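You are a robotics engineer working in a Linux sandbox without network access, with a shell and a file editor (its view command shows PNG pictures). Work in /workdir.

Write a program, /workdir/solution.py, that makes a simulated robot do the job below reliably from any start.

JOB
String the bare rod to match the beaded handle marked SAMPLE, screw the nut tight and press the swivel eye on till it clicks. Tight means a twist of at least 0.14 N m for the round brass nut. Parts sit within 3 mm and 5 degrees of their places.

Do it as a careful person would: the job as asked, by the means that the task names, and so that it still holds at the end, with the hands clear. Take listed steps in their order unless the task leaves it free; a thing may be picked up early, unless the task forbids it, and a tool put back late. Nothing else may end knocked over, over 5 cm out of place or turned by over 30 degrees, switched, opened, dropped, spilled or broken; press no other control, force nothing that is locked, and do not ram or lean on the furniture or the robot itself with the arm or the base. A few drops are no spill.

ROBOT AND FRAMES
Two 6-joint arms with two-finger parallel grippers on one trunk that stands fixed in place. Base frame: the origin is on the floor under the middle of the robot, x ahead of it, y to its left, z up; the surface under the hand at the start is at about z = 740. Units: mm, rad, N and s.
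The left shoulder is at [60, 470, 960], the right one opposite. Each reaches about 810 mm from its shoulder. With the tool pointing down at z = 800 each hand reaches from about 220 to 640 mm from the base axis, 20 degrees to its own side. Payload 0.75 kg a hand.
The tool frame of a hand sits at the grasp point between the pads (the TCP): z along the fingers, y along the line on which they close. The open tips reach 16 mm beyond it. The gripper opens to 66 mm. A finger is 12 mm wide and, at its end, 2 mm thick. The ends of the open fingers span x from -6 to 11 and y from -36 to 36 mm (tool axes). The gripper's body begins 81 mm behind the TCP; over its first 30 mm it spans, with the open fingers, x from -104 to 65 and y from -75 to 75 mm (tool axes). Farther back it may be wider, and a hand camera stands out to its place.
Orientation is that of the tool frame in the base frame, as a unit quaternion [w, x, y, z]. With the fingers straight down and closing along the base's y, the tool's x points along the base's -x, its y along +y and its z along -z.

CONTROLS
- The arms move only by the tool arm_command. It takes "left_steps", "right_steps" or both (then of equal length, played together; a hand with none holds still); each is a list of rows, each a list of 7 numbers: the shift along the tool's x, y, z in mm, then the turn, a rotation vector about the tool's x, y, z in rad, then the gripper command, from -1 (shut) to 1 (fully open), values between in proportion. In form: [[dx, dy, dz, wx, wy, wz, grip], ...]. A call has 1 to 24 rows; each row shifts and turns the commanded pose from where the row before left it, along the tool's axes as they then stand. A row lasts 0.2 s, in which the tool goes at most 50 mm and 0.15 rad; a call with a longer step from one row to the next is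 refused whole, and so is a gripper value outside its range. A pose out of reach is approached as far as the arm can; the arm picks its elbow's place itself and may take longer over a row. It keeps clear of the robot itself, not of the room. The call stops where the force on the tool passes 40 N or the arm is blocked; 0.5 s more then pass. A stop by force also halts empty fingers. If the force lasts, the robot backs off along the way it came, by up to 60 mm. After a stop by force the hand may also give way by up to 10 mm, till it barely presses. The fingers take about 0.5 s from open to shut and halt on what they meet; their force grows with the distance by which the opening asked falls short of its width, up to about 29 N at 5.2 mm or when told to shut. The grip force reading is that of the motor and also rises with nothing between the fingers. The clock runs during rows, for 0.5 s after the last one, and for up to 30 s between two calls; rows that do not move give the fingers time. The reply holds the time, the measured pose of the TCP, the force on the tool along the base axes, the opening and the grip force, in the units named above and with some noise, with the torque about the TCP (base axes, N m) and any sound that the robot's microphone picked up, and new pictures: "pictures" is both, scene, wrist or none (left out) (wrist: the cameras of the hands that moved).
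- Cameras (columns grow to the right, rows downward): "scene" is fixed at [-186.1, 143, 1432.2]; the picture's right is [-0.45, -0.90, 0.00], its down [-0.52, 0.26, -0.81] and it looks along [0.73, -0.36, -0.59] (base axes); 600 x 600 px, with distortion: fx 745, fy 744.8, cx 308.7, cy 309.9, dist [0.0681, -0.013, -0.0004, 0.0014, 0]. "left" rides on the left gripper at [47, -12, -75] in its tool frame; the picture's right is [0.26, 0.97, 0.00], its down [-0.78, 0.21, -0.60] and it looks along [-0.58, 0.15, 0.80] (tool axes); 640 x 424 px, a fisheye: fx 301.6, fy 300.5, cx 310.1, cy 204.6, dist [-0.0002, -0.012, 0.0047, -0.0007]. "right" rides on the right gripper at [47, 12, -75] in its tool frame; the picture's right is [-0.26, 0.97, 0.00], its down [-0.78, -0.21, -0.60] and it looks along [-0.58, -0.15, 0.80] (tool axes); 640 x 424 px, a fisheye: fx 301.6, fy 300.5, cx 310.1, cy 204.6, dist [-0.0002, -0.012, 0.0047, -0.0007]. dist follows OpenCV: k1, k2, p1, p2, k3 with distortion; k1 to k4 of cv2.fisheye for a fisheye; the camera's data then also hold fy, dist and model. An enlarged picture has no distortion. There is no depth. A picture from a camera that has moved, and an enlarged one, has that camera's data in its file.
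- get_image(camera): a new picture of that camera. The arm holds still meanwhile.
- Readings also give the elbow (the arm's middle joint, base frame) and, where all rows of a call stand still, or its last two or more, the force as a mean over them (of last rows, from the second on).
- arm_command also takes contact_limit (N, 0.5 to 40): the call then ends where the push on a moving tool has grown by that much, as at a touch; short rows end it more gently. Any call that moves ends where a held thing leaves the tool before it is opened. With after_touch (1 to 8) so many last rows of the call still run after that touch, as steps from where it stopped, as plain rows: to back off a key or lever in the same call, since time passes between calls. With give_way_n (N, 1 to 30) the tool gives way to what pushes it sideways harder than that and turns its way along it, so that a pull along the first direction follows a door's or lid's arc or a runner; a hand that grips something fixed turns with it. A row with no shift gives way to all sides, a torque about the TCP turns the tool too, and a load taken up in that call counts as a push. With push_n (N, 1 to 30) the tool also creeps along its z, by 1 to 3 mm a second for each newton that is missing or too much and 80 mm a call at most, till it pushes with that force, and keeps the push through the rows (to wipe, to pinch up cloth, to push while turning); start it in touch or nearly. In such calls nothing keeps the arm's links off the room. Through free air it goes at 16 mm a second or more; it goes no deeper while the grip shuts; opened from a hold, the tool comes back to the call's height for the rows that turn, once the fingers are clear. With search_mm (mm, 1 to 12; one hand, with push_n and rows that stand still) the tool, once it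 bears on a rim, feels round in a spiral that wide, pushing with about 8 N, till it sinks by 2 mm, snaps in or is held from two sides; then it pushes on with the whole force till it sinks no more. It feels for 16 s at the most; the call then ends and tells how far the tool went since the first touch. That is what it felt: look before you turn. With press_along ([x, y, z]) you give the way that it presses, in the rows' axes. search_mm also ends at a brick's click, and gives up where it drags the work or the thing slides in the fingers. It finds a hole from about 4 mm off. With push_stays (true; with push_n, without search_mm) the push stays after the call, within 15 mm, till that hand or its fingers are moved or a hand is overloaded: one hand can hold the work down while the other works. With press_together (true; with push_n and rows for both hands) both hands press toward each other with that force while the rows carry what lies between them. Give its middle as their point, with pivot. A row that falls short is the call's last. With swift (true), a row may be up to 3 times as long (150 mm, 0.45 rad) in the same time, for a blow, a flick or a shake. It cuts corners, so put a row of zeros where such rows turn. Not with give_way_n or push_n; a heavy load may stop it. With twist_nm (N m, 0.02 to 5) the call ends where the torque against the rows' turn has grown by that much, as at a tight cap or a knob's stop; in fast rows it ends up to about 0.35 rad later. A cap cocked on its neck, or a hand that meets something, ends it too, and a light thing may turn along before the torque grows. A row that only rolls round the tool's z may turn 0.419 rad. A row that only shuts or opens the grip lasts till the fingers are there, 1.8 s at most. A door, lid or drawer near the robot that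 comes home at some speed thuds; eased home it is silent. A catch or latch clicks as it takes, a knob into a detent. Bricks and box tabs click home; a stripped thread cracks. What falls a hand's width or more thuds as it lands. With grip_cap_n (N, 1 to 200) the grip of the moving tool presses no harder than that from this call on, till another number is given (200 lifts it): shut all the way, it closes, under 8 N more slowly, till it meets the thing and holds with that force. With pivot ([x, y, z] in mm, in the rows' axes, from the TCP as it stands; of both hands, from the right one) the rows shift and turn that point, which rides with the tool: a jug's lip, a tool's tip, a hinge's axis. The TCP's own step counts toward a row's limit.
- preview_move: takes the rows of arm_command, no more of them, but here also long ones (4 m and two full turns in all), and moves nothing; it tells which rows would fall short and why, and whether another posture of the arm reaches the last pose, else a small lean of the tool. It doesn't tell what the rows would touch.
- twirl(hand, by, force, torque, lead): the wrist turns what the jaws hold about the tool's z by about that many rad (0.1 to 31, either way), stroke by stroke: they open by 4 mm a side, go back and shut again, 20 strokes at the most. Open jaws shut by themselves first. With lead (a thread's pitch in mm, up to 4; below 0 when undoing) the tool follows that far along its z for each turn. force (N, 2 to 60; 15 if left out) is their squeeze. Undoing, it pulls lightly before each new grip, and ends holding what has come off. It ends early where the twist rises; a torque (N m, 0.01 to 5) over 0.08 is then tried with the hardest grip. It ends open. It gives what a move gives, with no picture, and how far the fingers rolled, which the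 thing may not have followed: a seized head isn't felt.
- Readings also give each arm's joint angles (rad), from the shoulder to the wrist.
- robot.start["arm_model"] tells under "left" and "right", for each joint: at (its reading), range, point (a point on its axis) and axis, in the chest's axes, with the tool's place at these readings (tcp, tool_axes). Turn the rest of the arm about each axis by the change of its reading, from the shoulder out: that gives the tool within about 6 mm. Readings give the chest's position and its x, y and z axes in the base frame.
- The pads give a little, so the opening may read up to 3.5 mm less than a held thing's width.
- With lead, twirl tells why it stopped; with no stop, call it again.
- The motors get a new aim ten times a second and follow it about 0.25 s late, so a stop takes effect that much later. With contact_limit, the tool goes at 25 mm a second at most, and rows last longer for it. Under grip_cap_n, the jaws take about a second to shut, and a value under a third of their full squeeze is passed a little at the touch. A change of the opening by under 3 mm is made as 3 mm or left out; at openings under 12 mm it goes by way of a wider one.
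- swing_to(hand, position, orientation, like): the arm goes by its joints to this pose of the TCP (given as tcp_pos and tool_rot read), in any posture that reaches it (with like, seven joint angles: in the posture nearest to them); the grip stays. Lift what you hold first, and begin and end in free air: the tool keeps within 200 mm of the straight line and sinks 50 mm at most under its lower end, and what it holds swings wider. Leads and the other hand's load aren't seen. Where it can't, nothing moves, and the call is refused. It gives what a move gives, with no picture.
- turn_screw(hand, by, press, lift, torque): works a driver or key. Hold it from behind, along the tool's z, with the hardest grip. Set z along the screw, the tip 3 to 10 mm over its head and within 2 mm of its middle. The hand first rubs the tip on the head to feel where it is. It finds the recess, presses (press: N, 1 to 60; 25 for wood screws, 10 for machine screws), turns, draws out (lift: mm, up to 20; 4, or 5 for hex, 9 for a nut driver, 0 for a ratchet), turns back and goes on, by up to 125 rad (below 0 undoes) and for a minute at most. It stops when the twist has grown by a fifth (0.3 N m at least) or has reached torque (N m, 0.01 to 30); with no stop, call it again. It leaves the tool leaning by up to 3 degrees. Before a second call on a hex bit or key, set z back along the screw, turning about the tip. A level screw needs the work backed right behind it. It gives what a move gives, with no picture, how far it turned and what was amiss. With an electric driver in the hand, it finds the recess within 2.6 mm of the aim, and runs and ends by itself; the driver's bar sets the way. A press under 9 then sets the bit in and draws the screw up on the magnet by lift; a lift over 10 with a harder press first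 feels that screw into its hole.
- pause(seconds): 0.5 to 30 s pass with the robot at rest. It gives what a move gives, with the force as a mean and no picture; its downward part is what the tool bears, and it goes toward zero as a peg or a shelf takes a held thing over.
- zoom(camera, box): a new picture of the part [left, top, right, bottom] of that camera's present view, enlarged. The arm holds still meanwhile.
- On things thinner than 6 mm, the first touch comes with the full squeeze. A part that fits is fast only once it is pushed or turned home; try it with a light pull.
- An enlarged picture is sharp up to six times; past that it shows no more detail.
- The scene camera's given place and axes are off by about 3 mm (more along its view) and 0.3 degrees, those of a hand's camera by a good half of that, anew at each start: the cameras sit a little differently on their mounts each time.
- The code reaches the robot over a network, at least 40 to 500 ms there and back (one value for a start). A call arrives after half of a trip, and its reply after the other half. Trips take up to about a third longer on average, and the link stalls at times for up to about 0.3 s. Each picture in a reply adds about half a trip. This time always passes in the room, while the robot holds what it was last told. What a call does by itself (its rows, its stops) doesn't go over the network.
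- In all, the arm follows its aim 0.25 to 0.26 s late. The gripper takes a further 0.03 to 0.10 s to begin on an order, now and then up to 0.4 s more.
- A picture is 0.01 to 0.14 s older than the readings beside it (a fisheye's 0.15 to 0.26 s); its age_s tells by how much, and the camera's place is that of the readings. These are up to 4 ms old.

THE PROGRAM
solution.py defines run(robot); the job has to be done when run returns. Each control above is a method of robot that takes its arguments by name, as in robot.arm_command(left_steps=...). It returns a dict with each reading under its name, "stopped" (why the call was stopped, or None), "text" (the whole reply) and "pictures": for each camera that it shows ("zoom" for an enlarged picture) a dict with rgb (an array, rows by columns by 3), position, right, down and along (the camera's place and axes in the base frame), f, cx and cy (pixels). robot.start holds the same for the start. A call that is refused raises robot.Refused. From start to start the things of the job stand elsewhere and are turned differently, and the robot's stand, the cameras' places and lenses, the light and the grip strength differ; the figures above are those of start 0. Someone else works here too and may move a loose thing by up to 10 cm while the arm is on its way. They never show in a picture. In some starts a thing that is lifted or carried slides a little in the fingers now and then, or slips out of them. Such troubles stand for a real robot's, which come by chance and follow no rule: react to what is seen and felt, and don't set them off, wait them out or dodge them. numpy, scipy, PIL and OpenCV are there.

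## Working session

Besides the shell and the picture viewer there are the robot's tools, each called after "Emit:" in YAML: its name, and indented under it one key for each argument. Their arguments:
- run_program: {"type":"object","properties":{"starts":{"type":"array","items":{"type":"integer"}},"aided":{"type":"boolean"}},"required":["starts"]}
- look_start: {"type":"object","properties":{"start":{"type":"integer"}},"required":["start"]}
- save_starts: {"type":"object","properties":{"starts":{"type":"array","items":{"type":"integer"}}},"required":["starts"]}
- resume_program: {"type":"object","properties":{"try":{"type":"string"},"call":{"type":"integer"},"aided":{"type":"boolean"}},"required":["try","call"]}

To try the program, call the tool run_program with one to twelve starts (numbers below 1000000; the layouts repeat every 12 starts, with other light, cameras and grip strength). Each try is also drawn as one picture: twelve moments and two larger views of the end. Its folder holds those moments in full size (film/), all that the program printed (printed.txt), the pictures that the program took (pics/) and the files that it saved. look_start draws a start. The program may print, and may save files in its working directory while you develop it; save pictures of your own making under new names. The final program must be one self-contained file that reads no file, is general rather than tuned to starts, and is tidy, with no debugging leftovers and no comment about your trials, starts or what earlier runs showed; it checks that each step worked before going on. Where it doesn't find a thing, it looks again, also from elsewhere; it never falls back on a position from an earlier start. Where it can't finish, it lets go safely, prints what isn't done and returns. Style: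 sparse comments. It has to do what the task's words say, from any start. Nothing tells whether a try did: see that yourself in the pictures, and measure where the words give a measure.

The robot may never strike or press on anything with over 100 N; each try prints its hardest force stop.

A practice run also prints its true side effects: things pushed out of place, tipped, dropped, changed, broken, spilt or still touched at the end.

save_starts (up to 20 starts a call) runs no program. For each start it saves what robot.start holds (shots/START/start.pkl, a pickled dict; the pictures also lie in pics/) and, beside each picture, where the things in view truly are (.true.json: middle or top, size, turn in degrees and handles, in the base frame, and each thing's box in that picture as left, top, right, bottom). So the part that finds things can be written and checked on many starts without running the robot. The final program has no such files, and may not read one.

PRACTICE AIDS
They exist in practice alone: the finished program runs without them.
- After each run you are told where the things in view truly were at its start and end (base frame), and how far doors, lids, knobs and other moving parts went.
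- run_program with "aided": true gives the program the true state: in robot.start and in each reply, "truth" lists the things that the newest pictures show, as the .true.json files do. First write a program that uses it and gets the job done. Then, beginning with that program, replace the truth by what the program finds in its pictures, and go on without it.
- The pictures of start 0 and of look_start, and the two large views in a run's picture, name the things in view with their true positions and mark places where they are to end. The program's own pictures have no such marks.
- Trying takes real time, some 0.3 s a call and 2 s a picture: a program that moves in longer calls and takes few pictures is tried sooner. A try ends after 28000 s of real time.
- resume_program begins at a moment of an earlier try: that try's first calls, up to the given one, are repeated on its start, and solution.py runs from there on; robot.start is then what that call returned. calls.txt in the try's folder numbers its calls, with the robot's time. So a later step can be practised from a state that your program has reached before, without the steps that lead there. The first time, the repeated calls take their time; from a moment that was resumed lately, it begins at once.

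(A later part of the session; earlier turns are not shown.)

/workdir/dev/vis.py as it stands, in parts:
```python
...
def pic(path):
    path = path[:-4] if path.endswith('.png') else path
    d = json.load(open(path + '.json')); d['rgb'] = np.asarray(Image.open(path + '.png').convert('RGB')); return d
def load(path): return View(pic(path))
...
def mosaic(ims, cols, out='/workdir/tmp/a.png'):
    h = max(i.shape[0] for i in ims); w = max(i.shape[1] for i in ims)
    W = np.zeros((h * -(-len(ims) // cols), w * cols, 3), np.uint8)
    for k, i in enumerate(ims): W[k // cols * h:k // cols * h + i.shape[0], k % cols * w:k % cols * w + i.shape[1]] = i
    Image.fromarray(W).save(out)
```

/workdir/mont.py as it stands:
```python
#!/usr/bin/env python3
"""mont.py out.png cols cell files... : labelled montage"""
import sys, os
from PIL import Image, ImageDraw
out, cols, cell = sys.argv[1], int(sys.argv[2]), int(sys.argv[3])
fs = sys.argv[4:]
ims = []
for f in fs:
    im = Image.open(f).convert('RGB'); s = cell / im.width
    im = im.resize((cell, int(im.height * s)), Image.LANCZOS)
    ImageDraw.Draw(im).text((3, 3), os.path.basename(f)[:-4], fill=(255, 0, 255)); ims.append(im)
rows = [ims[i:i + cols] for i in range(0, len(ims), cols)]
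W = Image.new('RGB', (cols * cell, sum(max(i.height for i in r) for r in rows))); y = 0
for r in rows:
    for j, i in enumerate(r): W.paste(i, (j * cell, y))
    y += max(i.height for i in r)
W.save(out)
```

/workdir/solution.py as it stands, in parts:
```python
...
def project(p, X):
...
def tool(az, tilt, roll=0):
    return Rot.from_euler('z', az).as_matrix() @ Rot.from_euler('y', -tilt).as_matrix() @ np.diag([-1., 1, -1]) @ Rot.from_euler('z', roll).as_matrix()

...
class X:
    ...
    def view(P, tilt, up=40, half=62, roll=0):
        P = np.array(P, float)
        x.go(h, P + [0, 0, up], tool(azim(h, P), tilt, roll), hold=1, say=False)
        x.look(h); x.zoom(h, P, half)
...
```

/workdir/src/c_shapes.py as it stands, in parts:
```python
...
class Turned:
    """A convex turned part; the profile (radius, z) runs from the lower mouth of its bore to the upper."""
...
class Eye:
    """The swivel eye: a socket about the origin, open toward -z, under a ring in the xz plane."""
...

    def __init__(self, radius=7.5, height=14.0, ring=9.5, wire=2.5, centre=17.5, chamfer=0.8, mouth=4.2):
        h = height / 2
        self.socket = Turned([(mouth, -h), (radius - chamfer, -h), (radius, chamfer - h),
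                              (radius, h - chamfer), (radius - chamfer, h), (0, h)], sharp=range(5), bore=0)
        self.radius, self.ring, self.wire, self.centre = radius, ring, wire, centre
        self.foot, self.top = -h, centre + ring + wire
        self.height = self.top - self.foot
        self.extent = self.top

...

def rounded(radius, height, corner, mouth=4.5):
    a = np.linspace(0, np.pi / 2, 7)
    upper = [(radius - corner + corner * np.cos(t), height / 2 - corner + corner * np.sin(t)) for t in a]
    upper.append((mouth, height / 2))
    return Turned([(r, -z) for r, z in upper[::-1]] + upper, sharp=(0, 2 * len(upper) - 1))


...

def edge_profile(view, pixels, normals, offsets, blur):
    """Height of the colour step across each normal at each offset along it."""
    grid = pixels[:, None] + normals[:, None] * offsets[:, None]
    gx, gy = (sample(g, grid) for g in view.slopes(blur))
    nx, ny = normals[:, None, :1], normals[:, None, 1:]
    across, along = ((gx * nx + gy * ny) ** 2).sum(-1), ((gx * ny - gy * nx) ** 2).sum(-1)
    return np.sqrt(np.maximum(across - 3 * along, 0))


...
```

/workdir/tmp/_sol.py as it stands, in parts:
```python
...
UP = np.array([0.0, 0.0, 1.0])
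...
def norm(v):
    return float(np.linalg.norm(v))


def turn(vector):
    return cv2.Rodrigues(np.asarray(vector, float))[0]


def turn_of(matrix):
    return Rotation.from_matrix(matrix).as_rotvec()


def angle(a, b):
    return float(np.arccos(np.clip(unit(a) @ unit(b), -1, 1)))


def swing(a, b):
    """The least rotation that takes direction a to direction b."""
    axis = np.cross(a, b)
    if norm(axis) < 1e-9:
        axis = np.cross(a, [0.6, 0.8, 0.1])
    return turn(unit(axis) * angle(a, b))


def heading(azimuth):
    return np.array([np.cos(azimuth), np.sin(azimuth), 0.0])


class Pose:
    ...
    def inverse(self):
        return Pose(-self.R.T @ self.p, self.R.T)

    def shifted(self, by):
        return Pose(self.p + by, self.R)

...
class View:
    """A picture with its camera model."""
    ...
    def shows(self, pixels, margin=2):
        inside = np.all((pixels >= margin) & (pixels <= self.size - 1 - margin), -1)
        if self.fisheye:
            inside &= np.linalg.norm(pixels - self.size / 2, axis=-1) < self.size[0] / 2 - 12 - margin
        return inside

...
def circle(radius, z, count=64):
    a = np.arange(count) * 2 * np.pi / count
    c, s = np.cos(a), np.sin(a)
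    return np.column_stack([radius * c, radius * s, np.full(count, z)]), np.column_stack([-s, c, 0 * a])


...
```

```bash
cd /workdir && python3 - <<'E'
import re
s=open('src/c_shapes.py').read()
a=s.index('def rounded'); b=s.index('def edge_profile')
s=s[:a]+'''def mirrored(upper, **details):
    return Turned([(r, -z) for r, z in upper[::-1]] + upper, **details)


def barrel(half):
    return mirrored([(13.5, half - 5.15), (12.46, half - 2.42), (10.15, half - 0.96), (6.35, half), (4.5, half)],
                    sharp=(0, 9))


SHAPES = {
    "bead": barrel(8.85),
    "long": barrel(14.7),
    "spacer": mirrored([(12.0, 3.1), (11.2, 3.9), (4.5, 3.9)]),
    "nut": mirrored([(10.0, 3.7), (9.2, 4.5), (4.0, 4.5)], sink=0.7),
    "cup": Turned([(4.5, -5.95), (8.15, -5.95), (11.5, -2.05), (11.5, 5.15), (10.7, 5.95), (4.5, 5.95)]),
    "eye": Eye(),
}


'''+s[b:]
s=s.replace('radius=7.5, height=14.0, ring=9.5, wire=2.5, centre=17.5, chamfer=0.8, mouth=4.2','radius=8.1, height=13.26, ring=10.3, wire=2.46, centre=18.46, chamfer=0.84, mouth=4.33')
open('src/c_shapes.py','w').write(s)
E
cat > src/d_kin.py <<'E'
# ---------------------------------------------------------------- kinematics

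def about_z(a):
    c, s = np.cos(a), np.sin(a)
    return np.array([[c, -s, 0], [s, c, 0], [0, 0, 1]])


def about_y(a):
    c, s = np.cos(a), np.sin(a)
    return np.array([[c, 0, s], [0, 1, 0], [-s, 0, c]])


def wrap(a):
    return (a + np.pi) % (2 * np.pi) - np.pi


def leaning(azimuth, lean, roll=0.0):
    """Tool axes with the fingers down and leaning out toward an azimuth; unrolled, the camera trails."""
    return about_z(azimuth) @ about_y(np.pi - lean) @ about_z(roll)


class Linkage:
    """Joints: waist, upper arm from upright, elbow bend, forearm roll, wrist pitch, wrist roll."""

    def __init__(self, model, chest):
        point = np.array(model["point"])
        self.shoulder = point[1] + chest
        self.upper, self.fore = norm(point[3] - point[1]), norm(point[5] - point[3])
        self.hand = norm(model["tcp"] - point[5])
        kink = model["at"][3] - angle(point[3] - point[1], point[5] - point[3])
        self.limits = np.array(model["range"])[[0, 1, 3, 4, 5, 6]] + np.array([0, kink, -kink, 0, 0, 0])[:, None]
        self.limits[2, 0] = 0.0

    def azimuth(self, point):
        return float(np.arctan2(point[1] - self.shoulder[1], point[0] - self.shoulder[0]))

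    def distance(self, point):
        return norm(np.asarray(point)[:2] - self.shoulder[:2])

    def elbow(self, q):
        return self.shoulder + self.upper * (np.sin(q[1]) * heading(q[0]) + np.cos(q[1]) * UP)

    def pose(self, q):
        R = about_z(q[0]) @ about_y(q[1] + q[2])
        wrist = self.elbow(q) + self.fore * R[:, 2]
        R = R @ about_z(q[3]) @ about_y(q[4]) @ about_z(q[5])
        return Pose(wrist + self.hand * R[:, 2], R)

    def joints(self, pose, branch=1):
        """Joint angles for a pose with the wrist bent down (branch 1) or up (-1); None beyond reach."""
        x, y, z = pose.p - self.hand * pose.z - self.shoulder
        bend = (x * x + y * y + z * z - self.upper ** 2 - self.fore ** 2) / (2 * self.upper * self.fore)
        if abs(bend) > 1:
            return None
        bend, waist = np.arccos(bend), np.arctan2(y, x)
        lift = np.arctan2(np.hypot(x, y), z) - np.arctan2(self.fore * np.sin(bend), self.upper + self.fore * np.cos(bend))
        W = (about_z(waist) @ about_y(lift + bend)).T @ pose.R
        return np.array([waist, lift, bend, np.arctan2(branch * W[1, 2], branch * W[0, 2]),
                         branch * np.arccos(np.clip(W[2, 2], -1, 1)), np.arctan2(branch * W[2, 1], -branch * W[2, 0])])

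    def ease(self, q):
        """How far (rad) a posture is from the joint limits and from a straight wrist or elbow."""
        if q is None:
            return -1.0
        return float(min((q - self.limits[:, 0]).min(), (self.limits[:, 1] - q).min(), abs(q[4]) - 0.15))


E
cat > tmp/t3.py <<'E'
import sys; sys.path.insert(0,'dev')
from vis import *
L=pickle.load(open('runs/003_start0/log.pkl','rb'))
s=L[0][3]; K={h:Linkage(s['arm_model'][h],np.array(s['chest position'])) for h in ('left','right')}
print(K['right'].limits.T, K['left'].limits[1], K['right'].upper,K['right'].fore,K['right'].hand)
def P(r,h): q=r[h+'_tool_rot']; return Pose(r[h+'_tcp_pos'],Rotation.from_quat(q[1:]+q[:1]).as_matrix())
prev={h:K[h].joints(P(s,h)) for h in K}
np.set_printoptions(formatter={'float':lambda x:'%5.0f'%x})
for n,name,kw,r,cmd in L:
    if name!='arm_command': continue
    h='left' if 'left_steps' in kw else 'right'
    qm=K[h].joints(P(r,h)); qc=K[h].joints(Pose(*cmd[h]))
    qr=np.array(r[h+'_joint angles'])[[0,1,3,4,5,6]]*([-1,1,1,-1,1,-1] if h=='left' else 1)+[0,.1974,-.1974,0,0,0]
    if n>56 or n in range(1,22,1): print('%3d'%n,'moved',(qm-prev[h])*1e3,'cmd-meas',(qc-qm)*1e3,'rd',np.abs(qr-qm).max().round(4), int(K[h].distance(cmd[h][0])))
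    prev[h]=qm
E
python3 tmp/t3.py
```

```text
[[-3.05 -1.62  0.   -3.05 -1.83 -3.05]
 [ 3.05  1.42  2.91  3.05  2.2   3.05]] [-1.62  1.42] 305.8134235117877 300.09471838071397 199.71251838580375
  1 moved [ -429   108   183   -20  -601  -417] cmd-meas [    1     4     7    -5    -9     1] rd 0.0038 340
  2 moved [    1     1     1    -0    -4     1] cmd-meas [    0     3     5    -4    -5     0] rd 0.0029 340
  3 moved [   -0     0    -0     0     2    -0] cmd-meas [    0     3     6    -4    -7     0] rd 0.0031 340
  4 moved [    0     0     1    -0    -1     0] cmd-meas [    0     3     5    -4    -6     0] rd 0.003 340
  5 moved [    2     1     1    -3    -2     5] cmd-meas [   -2     5     1    -1    -4    -5] rd 0.0034 341
  6 moved [   -0     3     0     0    -1    -0] cmd-meas [   -2     6    -3    -1    -4    -5] rd 0.0041 342
  7 moved [   -2     6    -1     4     0    -5] cmd-meas [   -0     3    -5    -5    -4    -1] rd 0.0035 343
  8 moved [    1     2    -1    -3     2     5] cmd-meas [   -2     4    -7    -2    -5    -6] rd 0.0036 344
  9 moved [   -1     3    -2     0    -1    -1] cmd-meas [   -1     3    -8    -2    -4    -4] rd 0.0029 345
 10 moved [    0     2    -1    -0    -1     0] cmd-meas [   -2     5   -10    -2    -3    -5] rd 0.003 346
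 11 moved [    0     0    -1    -0     1     0] cmd-meas [   -2     1    -6    -2    -4    -5] rd 0.0029 345
 12 moved [   -0     0    -1     0     0    -0] cmd-meas [   -1    -2    -2    -2    -5    -5] rd 0.0028 344
 13 moved [    0     0     0     0     0     0] cmd-meas [   -1    -5     1    -2    -5    -4] rd 0.0028 343
 14 moved [    0     0     0     0     0     0] cmd-meas [   -1    -9     4    -2    -4    -4] rd 0.0028 342
 15 moved [    0    -1     3    -0    -2     0] cmd-meas [   -1   -11     5    -2    -3    -4] rd 0.0039 341
 16 moved [   -0    -2     7     0    -0    -0] cmd-meas [   -0   -12     1    -3    -2    -4] rd 0.003 340
 17 moved [    0    -2     3     0     1     0] cmd-meas [   -0   -13     1    -3    -3    -3] rd 0.0034 339
 18 moved [    0    -3     1    -0     0     0] cmd-meas [   -0   -13     3    -3    -3    -3] rd 0.0032 338
 19 moved [    0    -1     1    -0     0     0] cmd-meas [   -0   -16     6    -3    -3    -3] rd 0.0032 337
 20 moved [   -1    -6     6     1    -2    -3] cmd-meas [    1   -14     3    -3    -0     1] rd 0.0034 336
 21 moved [    0    -0     0    -0     0     0] cmd-meas [    0    -0   -10    -3    -1    -1] rd 0.0037 340
 57 moved [ -201   567  -181    26   -81   -77] cmd-meas [   -6     1   -11    -7    -1    -2] rd 0.0026 398
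 59 moved [   -0   125    11    -1  -151    -1] cmd-meas [   -6    -5    11    -6    -2    -1] rd 0.0019 398
 62 moved [   -1   -94   -16     2   140    -1] cmd-meas [   -5   -30    -7    -8    11    -0] rd 0.002 398
 63 moved [   -4  -207   464    74  -863   -82] cmd-meas [   -1   -16     5   -85   -10    85] rd 0.0047 398
 65 moved [   -0   157    20  3017    81 -3015] cmd-meas [   -1    10     1 -6239     6  6237] rd 3.1368 398
 68 moved [    2  -159    -1 -3153   -96  3153] cmd-meas [   -3   -15   -13    51     6   -53] rd 0.0447 398
 69 moved [  314   138  -439    54   877   -57] cmd-meas [    1    12   -17     0     7     1] rd 0.0036 390
 71 moved [    0   124    20    -1  -148     3] cmd-meas [    1     8    -0     1    -1    -2] rd 0.0033 390
 74 moved [    0   -93   -28     1   152    -0] cmd-meas [    0   -19    -8    -0     3    -2] rd 0.002 390
 75 moved [   -1  -198   457    22  -864   -20] cmd-meas [    1   -15     7   -27   -10    23] rd 0.0148 390
 77 moved [    2   169    20 -3160    89 -3118] cmd-meas [   -1     3     4    -2     3  6277] rd 3.1452 390
 80 moved [   -0  -164    -5  3156  -110  3123] cmd-meas [   -0   -21    -9   -23    11    18] rd 0.0087 390
 81 moved [ -169   578 -1205   -14  1210    12] cmd-meas [   -1    11   -27    -4    13     1] rd 0.002 530
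 83 moved [   -0    87    17     2  -104     0] cmd-meas [   -1     2     4    -7    -8     1] rd 0.0028 530
 86 moved [    0   -46   -35    -0   114     1] cmd-meas [   -1   -31    -9    -7     3     0] rd 0.0072 530
 87 moved [   -0  -287   632    21  -944   -25] cmd-meas [   -0   -28    10   -28   -18    25] rd 0.0021 530
 89 moved [   -0    93    19    20  -149   -19] cmd-meas [    0     1     9   -48    -9    45] rd 0.0056 530
 92 moved [    1   -97     0   -19   125    18] cmd-meas [   -1   -24    -9   -29     6    26] rd 0.0014 530
 93 moved [ -345   182  -451   -18   844    17] cmd-meas [   -1     1   -16   -10    11     8] rd 0.0029 503
 95 moved [    0    93    16    -1  -112     8] cmd-meas [   -1    -1     1    -9    -2    -0] rd 0.0032 503
 98 moved [   -1   -62   -16     2   111    -3] cmd-meas [    0   -30   -16   -12    12     3] rd 0.0028 503
 99 moved [    0  -250   565    28  -919   -31] cmd-meas [   -0   -25     5   -40   -10    35] rd 0.0064 503
101 moved [   -1   109    14    86  -148   -86] cmd-meas [    1     1     1  -127    -7   122] rd 0.0193 503
104 moved [    2  -112    -1   -94   133    97] cmd-meas [   -1   -22    -8   -31     5    24] rd 0.0025 503
105 moved [  391  -610   -92   -38  1097    85] cmd-meas [    8   -13   -12    -7     5     7] rd 0.0014 340
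107 moved [  454   386    -3   -10  -693  1090] cmd-meas [   -4     5    -7    11    -4     5] rd 0.0054 645
109 moved [   -1    69   108     1  -183     1] cmd-meas [   -4     7    -2     9    -5     3] rd 0.0032 645
112 moved [   -2  -293   450     5  -430    -4] cmd-meas [   -2   -22     6     4   -11     7] rd 0.0042 645
114 moved [   -4    93    34     6  -157    -7] cmd-meas [    2     9     5    -2   -10    14] rd 0.004 645
117 moved [    1   161  -484   -16   623    16] cmd-meas [    1    13   -22    15    12    -2] rd 0.0052 645
118 moved [   -0    42     3     3   -40  1495] cmd-meas [    1     3    -5    12    -0     2] rd 0.0059 645
```

```bash
cd /workdir
cat > src/e_arm.py <<'E'
# ---------------------------------------------------------------- arms

class Setback(Exception):
    """A step failed in a way that is worth another attempt."""


def between(a, b, share):
    return Pose(a.p + share * (b.p - a.p), a.R @ turn(share * turn_of(a.R.T @ b.R)))


class Arm(Linkage):
    # The joints' friction: how far (rad) an aim has to lead before a joint starts, backward and forward.
    LEAD = np.array([[-2, -14, -8, -5, -5, -3], [2, 3, 2, 5, 5, 3]]) * 1e-3

    def __init__(self, robot, name):
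        super().__init__(robot.start["arm_model"][name], np.array(robot.start["chest position"]))
        self.robot, self.name = robot, name
        self.read(robot.start)
        self.aim = self.tool
        self.grip = self.opening / 33 - 1
        self.mount = self.tool.inverse() @ View(robot.start["pictures"][name]).pose
        self.lens = robot.start["pictures"][name]

    def read(self, reply):
        w, x, y, z = reply[self.name + "_tool_rot"]
        self.tool = Pose(reply[self.name + "_tcp_pos"], Rotation.from_quat([x, y, z, w]).as_matrix())
        self.branch = 1 if reply[self.name + "_joint angles"][5] > 0 else -1
        self.force = np.array(reply[self.name + "_wrist_force"])
        self.opening = reply[self.name + "_opening"]
        self.reply = reply
        return reply

    def send(self, poses, **options):
        """Leads the aim through the poses; tells whether it got to the end."""
        for first in range(0, len(poses), 24):
            rows = []
            for pose in poses[first:first + 24]:
                step = self.aim.inverse() @ pose
                rows.append([float(v) for v in (*step.p, *turn_of(step.R), np.clip(self.grip, -1, 1))])
                self.aim = pose
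            reply = self.read(self.robot.arm_command(**{self.name + "_steps": rows}, **options))
            if reply["stopped"] or "out of reach" in reply["text"]:
                self.aim = self.tool
                return False
        return True

    def line(self, pose, step=12.0, rest=0, **options):
        count = int(max(norm(pose.p - self.aim.p) / step, norm(turn_of(self.aim.R.T @ pose.R)) / min(0.14, step / 150))) + 1
        return self.send([between(self.aim, pose, (i + 1) / count) for i in range(count)] + [pose] * rest, **options)

    def sweep(self, q, step=35.0):
        q0 = self.joints(self.aim, self.branch)
        for count in range(1, 200):
            poses = [self.pose(q0 + (q - q0) * i / count) for i in range(count + 1)]
            if all(norm(b.p - a.p) < step and norm(turn_of(a.R.T @ b.R)) < 0.14 for a, b in zip(poses, poses[1:])):
                return self.send(poses[1:] + poses[-1:])

    def look(self):
        return View(self.robot.get_image(camera=self.name)["pictures"][self.name])

    def zoom(self, point, radius):
        return zoom(self.robot, self.name, View(self.lens, self.tool @ self.mount), point, radius)


def zoom(robot, camera, view, point, radius):
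    """An enlarged picture of the ball about a point."""
    rim = view.project(point + circle(radius, 0, 12)[0] @ swing(UP, point - view.pose.p).T)
    half = float(np.clip(np.ptp(rim, axis=0).max() / 2, 40, view.size.min() / 2 - 1))
    middle = np.clip((rim.min(0) + rim.max(0)) / 2, half, view.size - half)
    box = [int(v) for v in (*(middle - half), *(middle + half))]
    return View(robot.zoom(camera=camera, box=box)["pictures"]["zoom"])


E
cat > dev/rec.py <<'E'


import pickle as _pickle, time as _time, traceback as _tb
np.set_printoptions(precision=2, suppress=True, linewidth=200)
_LOG = open('trace.txt', 'w')
def dbg(*a):
    print(*[round(float(v), 2) if isinstance(v, (float, np.floating)) else v for v in a], file=_LOG, flush=True)
class Rec:
    def __init__(s, robot):
        s._r = robot; s.start = robot.start; s.Refused = robot.Refused; s.n = 0; s.truth = robot.start.get('truth')
        s.log = [(0, 'start', {}, s._strip(robot.start))]; s.t = 0
    def _strip(s, r):
        d = {k: v for k, v in r.items() if k != 'pictures'}
        d['pictures'] = {c: {k: v for k, v in p.items() if k != 'rgb'} for c, p in (r.get('pictures') or {}).items()}
        return d
    def __getattr__(s, name):
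        def call(**kw):
            s.n += 1
            try: r = getattr(s._r, name)(**kw)
            except s.Refused as e:
                dbg('  #', s.n, name, 'REFUSED', e); raise
            s.log.append((s.n, name, kw, s._strip(r))); s.t = r.get('t', s.t)
            if r.get('truth'): s.truth = r['truth']
            extra = [l for l in r['text'].split('\n') if not l.startswith(('left_', 'right_', 't:', 'chest', 'stops so far')) and 'times; it has' not in l and l != 'taken' and 'joints allow' not in l]
            if extra: dbg('  #', s.n, name, *extra)
            return r
        return call
_run = run
def run(robot):
    global REC
    REC = Rec(robot); t = _time.time()
    try: _run(REC)
    except Exception:
        dbg(_tb.format_exc()); raise
    finally:
        dbg('real', _time.time() - t, 'cpu', _time.process_time()); _pickle.dump(REC.log, open('log.pkl', 'wb'))
E
cat > dev/e3.py <<'E'
def run(robot):
    L, R = Arm(robot, 'left'), Arm(robot, 'right')
    things = {}
    def note():
        for t in robot.truth: things[t['name'], tuple(t['centre'])] = t
    def go(a, az, r, z, lean, roll=0):
        p = a.shoulder + r * heading(az); p[2] = z
        assert a.sweep(a.joints(Pose(p, leaning(az, lean, roll))))
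        a.look(); note()
    note()
    for a in (L, R): a.line(a.aim.shifted(UP * max(0, 1060 - a.aim.p[2]) - 60 * heading(a.azimuth(a.aim.p))), 30)
    go(L, 0.4, 280, 1080, 0); go(R, -0.5, 250, 1080, 0)
    sc = View(robot.get_image(camera='scene')['pictures']['scene']); note()
    for box in ([0, 0, 320, 320], [280, 0, 600, 320], [0, 280, 320, 600], [280, 280, 600, 600]):
        robot.zoom(camera='scene', box=box); note()
    for (n, c), t in list(things.items()):
        if 'rod' in n: rod = np.array(c)
        if any(k in n for k in ('bead', 'spacer', 'cup', 'nut', 'eye')) and 'board' not in n and sc.shows(sc.project(np.array(c))):
            zoom(robot, 'scene', sc, np.array(c), 40)
    zoom(robot, 'scene', sc, rod, 135); zoom(robot, 'scene', sc, rod + [185, -85, 15], 145)
    go(R, -0.3, 380, 1080, 0, -0.3); go(R, 0.0, 480, 1060, 0.15); go(R, 0.55, 520, 1060, 0.25, 0.5); go(R, 0.9, 420, 1080, 0, 0.8); go(R, 0.5, 280, 1080, 0, 0.4)
    az, r = R.azimuth(rod), R.distance(rod); tip = rod + 112 * UP
    go(R, az, r - 120, 1040, 0.3); R.zoom(rod, 130); R.zoom(rod + [185, -85, 15], 145)
    go(R, az, r, 1030, 0.25); R.zoom(tip - 15 * UP, 25)
    go(R, az, r, 1010, 0.6); R.zoom(tip - 15 * UP, 25)
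    go(R, az, r - 60, 1060, 0.5); go(R, -0.5, 250, 1080, 0)
    go(L, -0.9, 420, 1080, 0, -0.8); go(L, -0.7, 520, 1060, 0.25, -0.5); go(L, -0.4, 400, 1060, 0.1, -0.3)
E
cat src/*.py dev/e3.py dev/rec.py > solution.py
```

```text
(no output)
```

Emit:
run_program:
  starts: [1,2,4,8,10,11]
  aided: true

```text
start 1: the program ran to its end; ended at 43 s after 57 calls; force stops 0; side effects: none; picture: runs/005_start1/film.png
truly, at the start (base frame, mm): brass end cup middle [283.0, 138.0, 746.0], turned 96.0 degrees; brown bead middle [533.0, -165.0, 749.0], turned 23.0 degrees; cream spacer middle [303.0, 81.0, 744.0], turned -96.0 degrees; black bead middle [559.0, -70.0, 749.0], turned -55.0 degrees; teal spacer middle [439.0, -155.0, 744.0], turned -41.0 degrees; long red bead middle [584.0, 72.0, 763.0], turned 175.0 degrees; teal spacer middle [517.0, 134.0, 752.0], turned 145.0 degrees; black bead middle [370.0, -233.0, 757.0], turned 0.0 degrees; cream spacer middle [357.0, 82.0, 744.0], turned -58.0 degrees; brown bead middle [365.0, -100.0, 749.0], turned -101.0 degrees; brass end cup middle [395.0, -352.0, 754.0], turned 91.0 degrees; round brass nut middle [498.0, -417.0, 744.0], turned -89.0 degrees; swivel eye middle [408.0, -11.0, 746.0], turned 95.0 degrees; letter e type block middle [445.0, 343.0, 764.0], turned -90.0 degrees; yellow bead middle [483.0, 91.0, 757.0], turned 71.0 degrees; bare handle rod middle [465.0, -70.0, 860.0], turned -90.0 degrees
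truly, at the end (base frame, mm): brass end cup middle [283.0, 138.0, 746.0], turned 96.0 degrees; brown bead middle [533.0, -165.0, 749.0], turned 23.0 degrees; cream spacer middle [303.0, 81.0, 744.0], turned -96.0 degrees; black bead middle [559.0, -70.0, 749.0], turned -55.0 degrees; teal spacer middle [439.0, -155.0, 744.0], turned -41.0 degrees; long red bead middle [584.0, 72.0, 763.0], turned 175.0 degrees; teal spacer middle [517.0, 134.0, 752.0], turned 145.0 degrees; black bead middle [370.0, -233.0, 757.0], turned 0.0 degrees; cream spacer middle [357.0, 82.0, 744.0], turned -58.0 degrees; brown bead middle [365.0, -100.0, 749.0], turned -101.0 degrees; brass end cup middle [395.0, -352.0, 754.0], turned 91.0 degrees; round brass nut middle [498.0, -417.0, 744.0], turned -89.0 degrees; swivel eye middle [408.0, -11.0, 746.0], turned 95.0 degrees; letter e type block middle [445.0, 343.0, 764.0], turned -90.0 degrees; letter d type block middle [505.0, 343.0, 764.0], turned -90.0 degrees; letter m type block middle [445.0, 395.0, 764.0], turned -90.0 degrees

start 2: the program ran to its end; ended at 41 s after 57 calls; force stops 0; side effects: none; picture: runs/005_start2/film.png
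truly, at the start (base frame, mm): brass end cup middle [343.0, 77.0, 746.0], turned 125.0 degrees; brown bead middle [280.0, -179.0, 749.0], turned -138.0 degrees; cream spacer middle [599.0, -13.0, 752.0], turned 162.0 degrees; black bead middle [342.0, -168.0, 749.0], turned -20.0 degrees; teal spacer middle [553.0, -36.0, 750.0], turned 98.0 degrees; long red bead middle [477.0, -74.0, 755.0], turned -153.0 degrees; teal spacer middle [649.0, -118.0, 744.0], turned 97.0 degrees; black bead middle [730.0, -302.0, 749.0], turned 12.0 degrees; cream spacer middle [391.0, -213.0, 744.0], turned 14.0 degrees; brown bead middle [402.0, 155.0, 749.0], turned 11.0 degrees; brass end cup middle [456.0, -440.0, 754.0], turned 89.0 degrees; round brass nut middle [600.0, -165.0, 744.0], turned -104.0 degrees; swivel eye middle [466.0, -219.0, 749.0], turned 165.0 degrees; bare handle rod middle [465.0, -170.0, 860.0], turned -90.0 degrees; yellow bead middle [486.0, 7.0, 757.0], turned 83.0 degrees; letter e type block middle [445.0, 243.0, 764.0], turned -90.0 degrees
truly, at the end (base frame, mm): brass end cup middle [343.0, 77.0, 746.0], turned 125.0 degrees; brown bead middle [280.0, -179.0, 749.0], turned -138.0 degrees; cream spacer middle [599.0, -13.0, 752.0], turned 162.0 degrees; black bead middle [342.0, -168.0, 749.0], turned -20.0 degrees; teal spacer middle [553.0, -36.0, 750.0], turned 98.0 degrees; long red bead middle [477.0, -74.0, 755.0], turned -153.0 degrees; teal spacer middle [649.0, -118.0, 744.0], turned 97.0 degrees; black bead middle [730.0, -302.0, 749.0], turned 12.0 degrees; cream spacer middle [391.0, -213.0, 744.0], turned 14.0 degrees; brown bead middle [402.0, 155.0, 749.0], turned 11.0 degrees; brass end cup middle [456.0, -440.0, 754.0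], turned 89.0 degrees; round brass nut middle [600.0, -165.0, 744.0], turned -104.0 degrees; swivel eye middle [466.0, -219.0, 749.0], turned 165.0 degrees; letter m type block middle [445.0, 295.0, 764.0], turned -90.0 degrees; letter a type block middle [445.0, 347.0, 764.0], turned -90.0 degrees; letter e type block middle [445.0, 243.0, 764.0], turned -90.0 degrees

start 4: the program ran to its end; ended at 68 s after 57 calls; force stops 0; side effects: none; picture: runs/005_start4/film.png
truly, at the start (base frame, mm): brass end cup middle [572.0, 72.0, 754.0], turned 160.0 degrees; brown bead middle [548.0, -139.0, 749.0], turned 154.0 degrees; cream spacer middle [561.0, 233.0, 750.0], turned -105.0 degrees; black bead middle [414.0, -41.0, 752.0], turned -86.0 degrees; teal spacer middle [597.0, -57.0, 744.0], turned 138.0 degrees; long red bead middle [681.0, -279.0, 755.0], turned -70.0 degrees; teal spacer middle [420.0, 270.0, 744.0], turned 158.0 degrees; black bead middle [557.0, -395.0, 749.0], turned -108.0 degrees; cream spacer middle [498.0, 9.0, 744.0], turned 87.0 degrees; brown bead middle [636.0, 131.0, 749.0], turned -96.0 degrees; brass end cup middle [455.0, -325.0, 754.0], turned 90.0 degrees; round brass nut middle [298.0, -131.0, 744.0], turned 38.0 degrees; swivel eye middle [252.0, 68.0, 746.0], turned 103.0 degrees; yellow bead middle [441.0, 77.0, 757.0], turned 91.0 degrees; letter e type block middle [445.0, 343.0, 764.0], turned -90.0 degrees; bead board middle [500.0, 139.0, 744.0], turned -89.0 degrees
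truly, at the end (base frame, mm): brass end cup middle [572.0, 72.0, 754.0], turned 160.0 degrees; brown bead middle [548.0, -139.0, 749.0], turned 154.0 degrees; cream spacer middle [561.0, 233.0, 750.0], turned -105.0 degrees; black bead middle [414.0, -41.0, 752.0], turned -86.0 degrees; teal spacer middle [597.0, -57.0, 744.0], turned 138.0 degrees; long red bead middle [681.0, -279.0, 755.0], turned -70.0 degrees; teal spacer middle [420.0, 270.0, 744.0], turned 158.0 degrees; black bead middle [557.0, -395.0, 749.0], turned -108.0 degrees; cream spacer middle [498.0, 9.0, 744.0], turned 87.0 degrees; brown bead middle [636.0, 131.0, 749.0], turned -96.0 degrees; brass end cup middle [455.0, -325.0, 754.0], turned 90.0 degrees; round brass nut middle [298.0, -131.0, 744.0], turned 38.0 degrees; swivel eye middle [252.0, 68.0, 746.0], turned 103.0 degrees; letter e type block middle [445.0, 343.0, 764.0], turned -90.0 degrees; letter d type block middle [505.0, 343.0, 764.0], turned -90.0 degrees; letter m type block middle [445.0, 395.0, 764.0], turned -90.0 degrees

start 8: the program ran to its end; ended at 53 s after 57 calls; force stops 0; side effects: none; picture: runs/005_start8/film.png
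truly, at the start (base frame, mm): brass end cup middle [554.0, 157.0, 746.0], turned -76.0 degrees; brown bead middle [588.0, -386.0, 757.0], turned -138.0 degrees; cream spacer middle [552.0, 20.0, 752.0], turned 73.0 degrees; black bead middle [635.0, -200.0, 752.0], turned 99.0 degrees; teal spacer middle [645.0, -428.0, 744.0], turned -48.0 degrees; long red bead middle [316.0, -427.0, 755.0], turned 9.0 degrees; teal spacer middle [609.0, -56.0, 744.0], turned -91.0 degrees; black bead middle [364.0, -327.0, 749.0], turned -90.0 degrees; cream spacer middle [720.0, -323.0, 744.0], turned 131.0 degrees; brown bead middle [483.0, -54.0, 757.0], turned 125.0 degrees; brass end cup middle [455.0, -425.0, 754.0], turned 90.0 degrees; round brass nut middle [601.0, -282.0, 752.0], turned 107.0 degrees; swivel eye middle [475.0, -220.0, 750.0], turned -29.0 degrees; bare handle rod middle [465.0, -170.0, 860.0], turned -90.0 degrees; yellow bead middle [410.0, -68.0, 757.0], turned 75.0 degrees; letter e type block middle [445.0, 243.0, 764.0], turned -90.0 degrees
truly, at the end (base frame, mm): brass end cup middle [554.0, 157.0, 746.0], turned -76.0 degrees; brown bead middle [588.0, -386.0, 757.0], turned -138.0 degrees; cream spacer middle [552.0, 20.0, 752.0], turned 73.0 degrees; black bead middle [635.0, -200.0, 752.0], turned 99.0 degrees; teal spacer middle [645.0, -428.0, 744.0], turned -48.0 degrees; long red bead middle [316.0, -427.0, 755.0], turned 9.0 degrees; teal spacer middle [609.0, -56.0, 744.0], turned -91.0 degrees; black bead middle [364.0, -327.0, 749.0], turned -90.0 degrees; cream spacer middle [720.0, -323.0, 744.0], turned 131.0 degrees; brown bead middle [483.0, -54.0, 757.0], turned 125.0 degrees; brass end cup middle [455.0, -425.0,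 754.0], turned 90.0 degrees; round brass nut middle [601.0, -282.0, 752.0], turned 107.0 degrees; swivel eye middle [475.0, -220.0, 750.0], turned -29.0 degrees; letter m type block middle [445.0, 295.0, 764.0], turned -90.0 degrees; letter a type block middle [445.0, 347.0, 764.0], turned -90.0 degrees; letter e type block middle [445.0, 243.0, 764.0], turned -90.0 degrees

start 10: the program ran to its end; ended at 49 s after 57 calls; force stops 0; side effects: none; picture: runs/005_start10/film.png
truly, at the start (base frame, mm): brass end cup middle [254.0, -28.0, 746.0], turned 43.0 degrees; brown bead middle [718.0, -404.0, 749.0], turned 34.0 degrees; cream spacer middle [358.0, -109.0, 744.0], turned -9.0 degrees; black bead middle [420.0, 173.0, 749.0], turned 163.0 degrees; teal spacer middle [399.0, -509.0, 744.0], turned 104.0 degrees; long red bead middle [547.0, -133.0, 755.0], turned 91.0 degrees; teal spacer middle [361.0, -191.0, 744.0], turned 179.0 degrees; black bead middle [595.0, -263.0, 749.0], turned 139.0 degrees; cream spacer middle [427.0, -243.0, 752.0], turned 26.0 degrees; brown bead middle [358.0, 94.0, 749.0], turned 152.0 degrees; brass end cup middle [349.0, -361.0, 754.0], turned 86.0 degrees; round brass nut middle [375.0, -37.0, 744.0], turned -125.0 degrees; swivel eye middle [650.0, -91.0, 746.0], turned 175.0 degrees; bare handle rod middle [465.0, -170.0, 860.0], turned -90.0 degrees; letter e type block middle [445.0, 243.0, 764.0], turned -90.0 degrees; pink spacer middle [412.0, -305.0, 752.0], turned 86.0 degrees
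truly, at the end (base frame, mm): brass end cup middle [254.0, -28.0, 746.0], turned 43.0 degrees; brown bead middle [718.0, -404.0, 749.0], turned 34.0 degrees; cream spacer middle [358.0, -109.0, 744.0], turned -9.0 degrees; black bead middle [420.0, 173.0, 749.0], turned 163.0 degrees; teal spacer middle [399.0, -509.0, 744.0], turned 104.0 degrees; long red bead middle [547.0, -133.0, 755.0], turned 91.0 degrees; teal spacer middle [361.0, -191.0, 744.0], turned 179.0 degrees; black bead middle [595.0, -263.0, 749.0], turned 139.0 degrees; cream spacer middle [427.0, -243.0, 752.0], turned 26.0 degrees; brown bead middle [358.0, 94.0, 749.0], turned 152.0 degrees; brass end cup middle [349.0, -361.0, 754.0], turned 86.0 degrees; round brass nut middle [375.0, -37.0, 744.0], turned -125.0 degrees; swivel eye middle [650.0, -91.0, 746.0], turned 175.0 degrees; letter m type block middle [445.0, 295.0, 764.0], turned -90.0 degrees; letter a type block middle [445.0, 347.0, 764.0], turned -90.0 degrees; letter e type block middle [445.0, 243.0, 764.0], turned -90.0 degrees

start 11: the program ran to its end; ended at 55 s after 57 calls; force stops 0; side effects: none; picture: runs/005_start11/film.png
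truly, at the start (base frame, mm): brass end cup middle [357.0, 85.0, 746.0], turned -94.0 degrees; brown bead middle [278.0, -401.0, 749.0], turned -117.0 degrees; cream spacer middle [541.0, -269.0, 744.0], turned -62.0 degrees; black bead middle [482.0, -322.0, 753.0], turned -70.0 degrees; teal spacer middle [598.0, -266.0, 744.0], turned 35.0 degrees; long red bead middle [502.0, -130.0, 763.0], turned 69.0 degrees; teal spacer middle [364.0, 20.0, 752.0], turned -152.0 degrees; black bead middle [553.0, -345.0, 749.0], turned 144.0 degrees; cream spacer middle [555.0, -625.0, 744.0], turned 142.0 degrees; brown bead middle [657.0, -172.0, 749.0], turned -156.0 degrees; brass end cup middle [475.0, -546.0, 754.0], turned 87.0 degrees; round brass nut middle [534.0, -217.0, 744.0], turned -60.0 degrees; swivel eye middle [653.0, -229.0, 746.0], turned 98.0 degrees; letter e type block middle [445.0, 143.0, 764.0], turned -90.0 degrees; bead board middle [430.0, -62.0, 744.0], turned -91.0 degrees; yellow bead middle [369.0, -121.0, 757.0], turned 89.0 degrees
truly, at the end (base frame, mm): brass end cup middle [357.0, 85.0, 746.0], turned -94.0 degrees; brown bead middle [278.0, -401.0, 749.0], turned -117.0 degrees; cream spacer middle [541.0, -269.0, 744.0], turned -62.0 degrees; black bead middle [482.0, -322.0, 753.0], turned -70.0 degrees; teal spacer middle [598.0, -266.0, 744.0], turned 35.0 degrees; long red bead middle [502.0, -130.0, 763.0], turned 69.0 degrees; teal spacer middle [364.0, 20.0, 752.0], turned -152.0 degrees; black bead middle [553.0, -345.0, 749.0], turned 144.0 degrees; cream spacer middle [555.0, -625.0, 744.0], turned 142.0 degrees; brown bead middle [657.0, -172.0, 749.0], turned -156.0 degrees; brass end cup middle [475.0, -546.0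, 754.0], turned 87.0 degrees; round brass nut middle [534.0, -217.0, 744.0], turned -60.0 degrees; swivel eye middle [653.0, -229.0, 746.0], turned 98.0 degrees; letter a type block middle [445.0, 247.0, 764.0], turned -90.0 degrees; diamond type block middle [505.0, 247.0, 764.0], turned -90.0 degrees; letter m type block middle [445.0, 195.0, 764.0], turned -90.0 degrees
```

```bash
cd /workdir
tail -qn1 runs/005*/trace.txt; ls runs/005_start8/pics | grep png | tr '\n' ' '; P=runs/005_start8/pics; ./mont.py tmp/a.png 3 600 $(ls $P/*right.png | tail -n +2 | head -9) $(ls $P/*left.png | tail -3)
python3 - <<'E'
import sys; sys.path.insert(0,'/workdir/dev')
from vis import *
ims=[]
for d in sorted(glob.glob('/workdir/runs/005*')):
    Z=sorted(glob.glob(d+'/pics/*zoom.png'))
    for f in Z[-6:]: ims.append(cv2.resize(pic(f)['rgb'],(300,300),interpolation=cv2.INTER_AREA))
mosaic(ims,6,'/workdir/tmp/b.png')
E
```

```text
real 57.71 cpu 1.19
real 62.23 cpu 1.22
real 65.79 cpu 1.14
real 55.6 cpu 1.12
real 72.45 cpu 1.11
real 65.82 cpu 1.18
000_left.png 000_right.png 000_scene.png 005_left.png 007_right.png 008_scene.png 009_zoom.png 010_zoom.png 011_zoom.png 012_zoom.png 013_zoom.png 014_zoom.png 015_zoom.png 016_zoom.png 017_zoom.png 018_zoom.png 019_zoom.png 020_zoom.png 021_zoom.png 022_zoom.png 023_zoom.png 024_zoom.png 025_zoom.png 027_zoom.png 028_zoom.png 029_zoom.png 031_right.png 034_right.png 036_right.png 039_right.png 041_right.png 043_right.png 045_zoom.png 046_zoom.png 048_right.png 049_zoom.png 051_right.png 052_zoom.png 055_right.png 058_right.png 060_left.png 063_left.png 065_left.png 
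```

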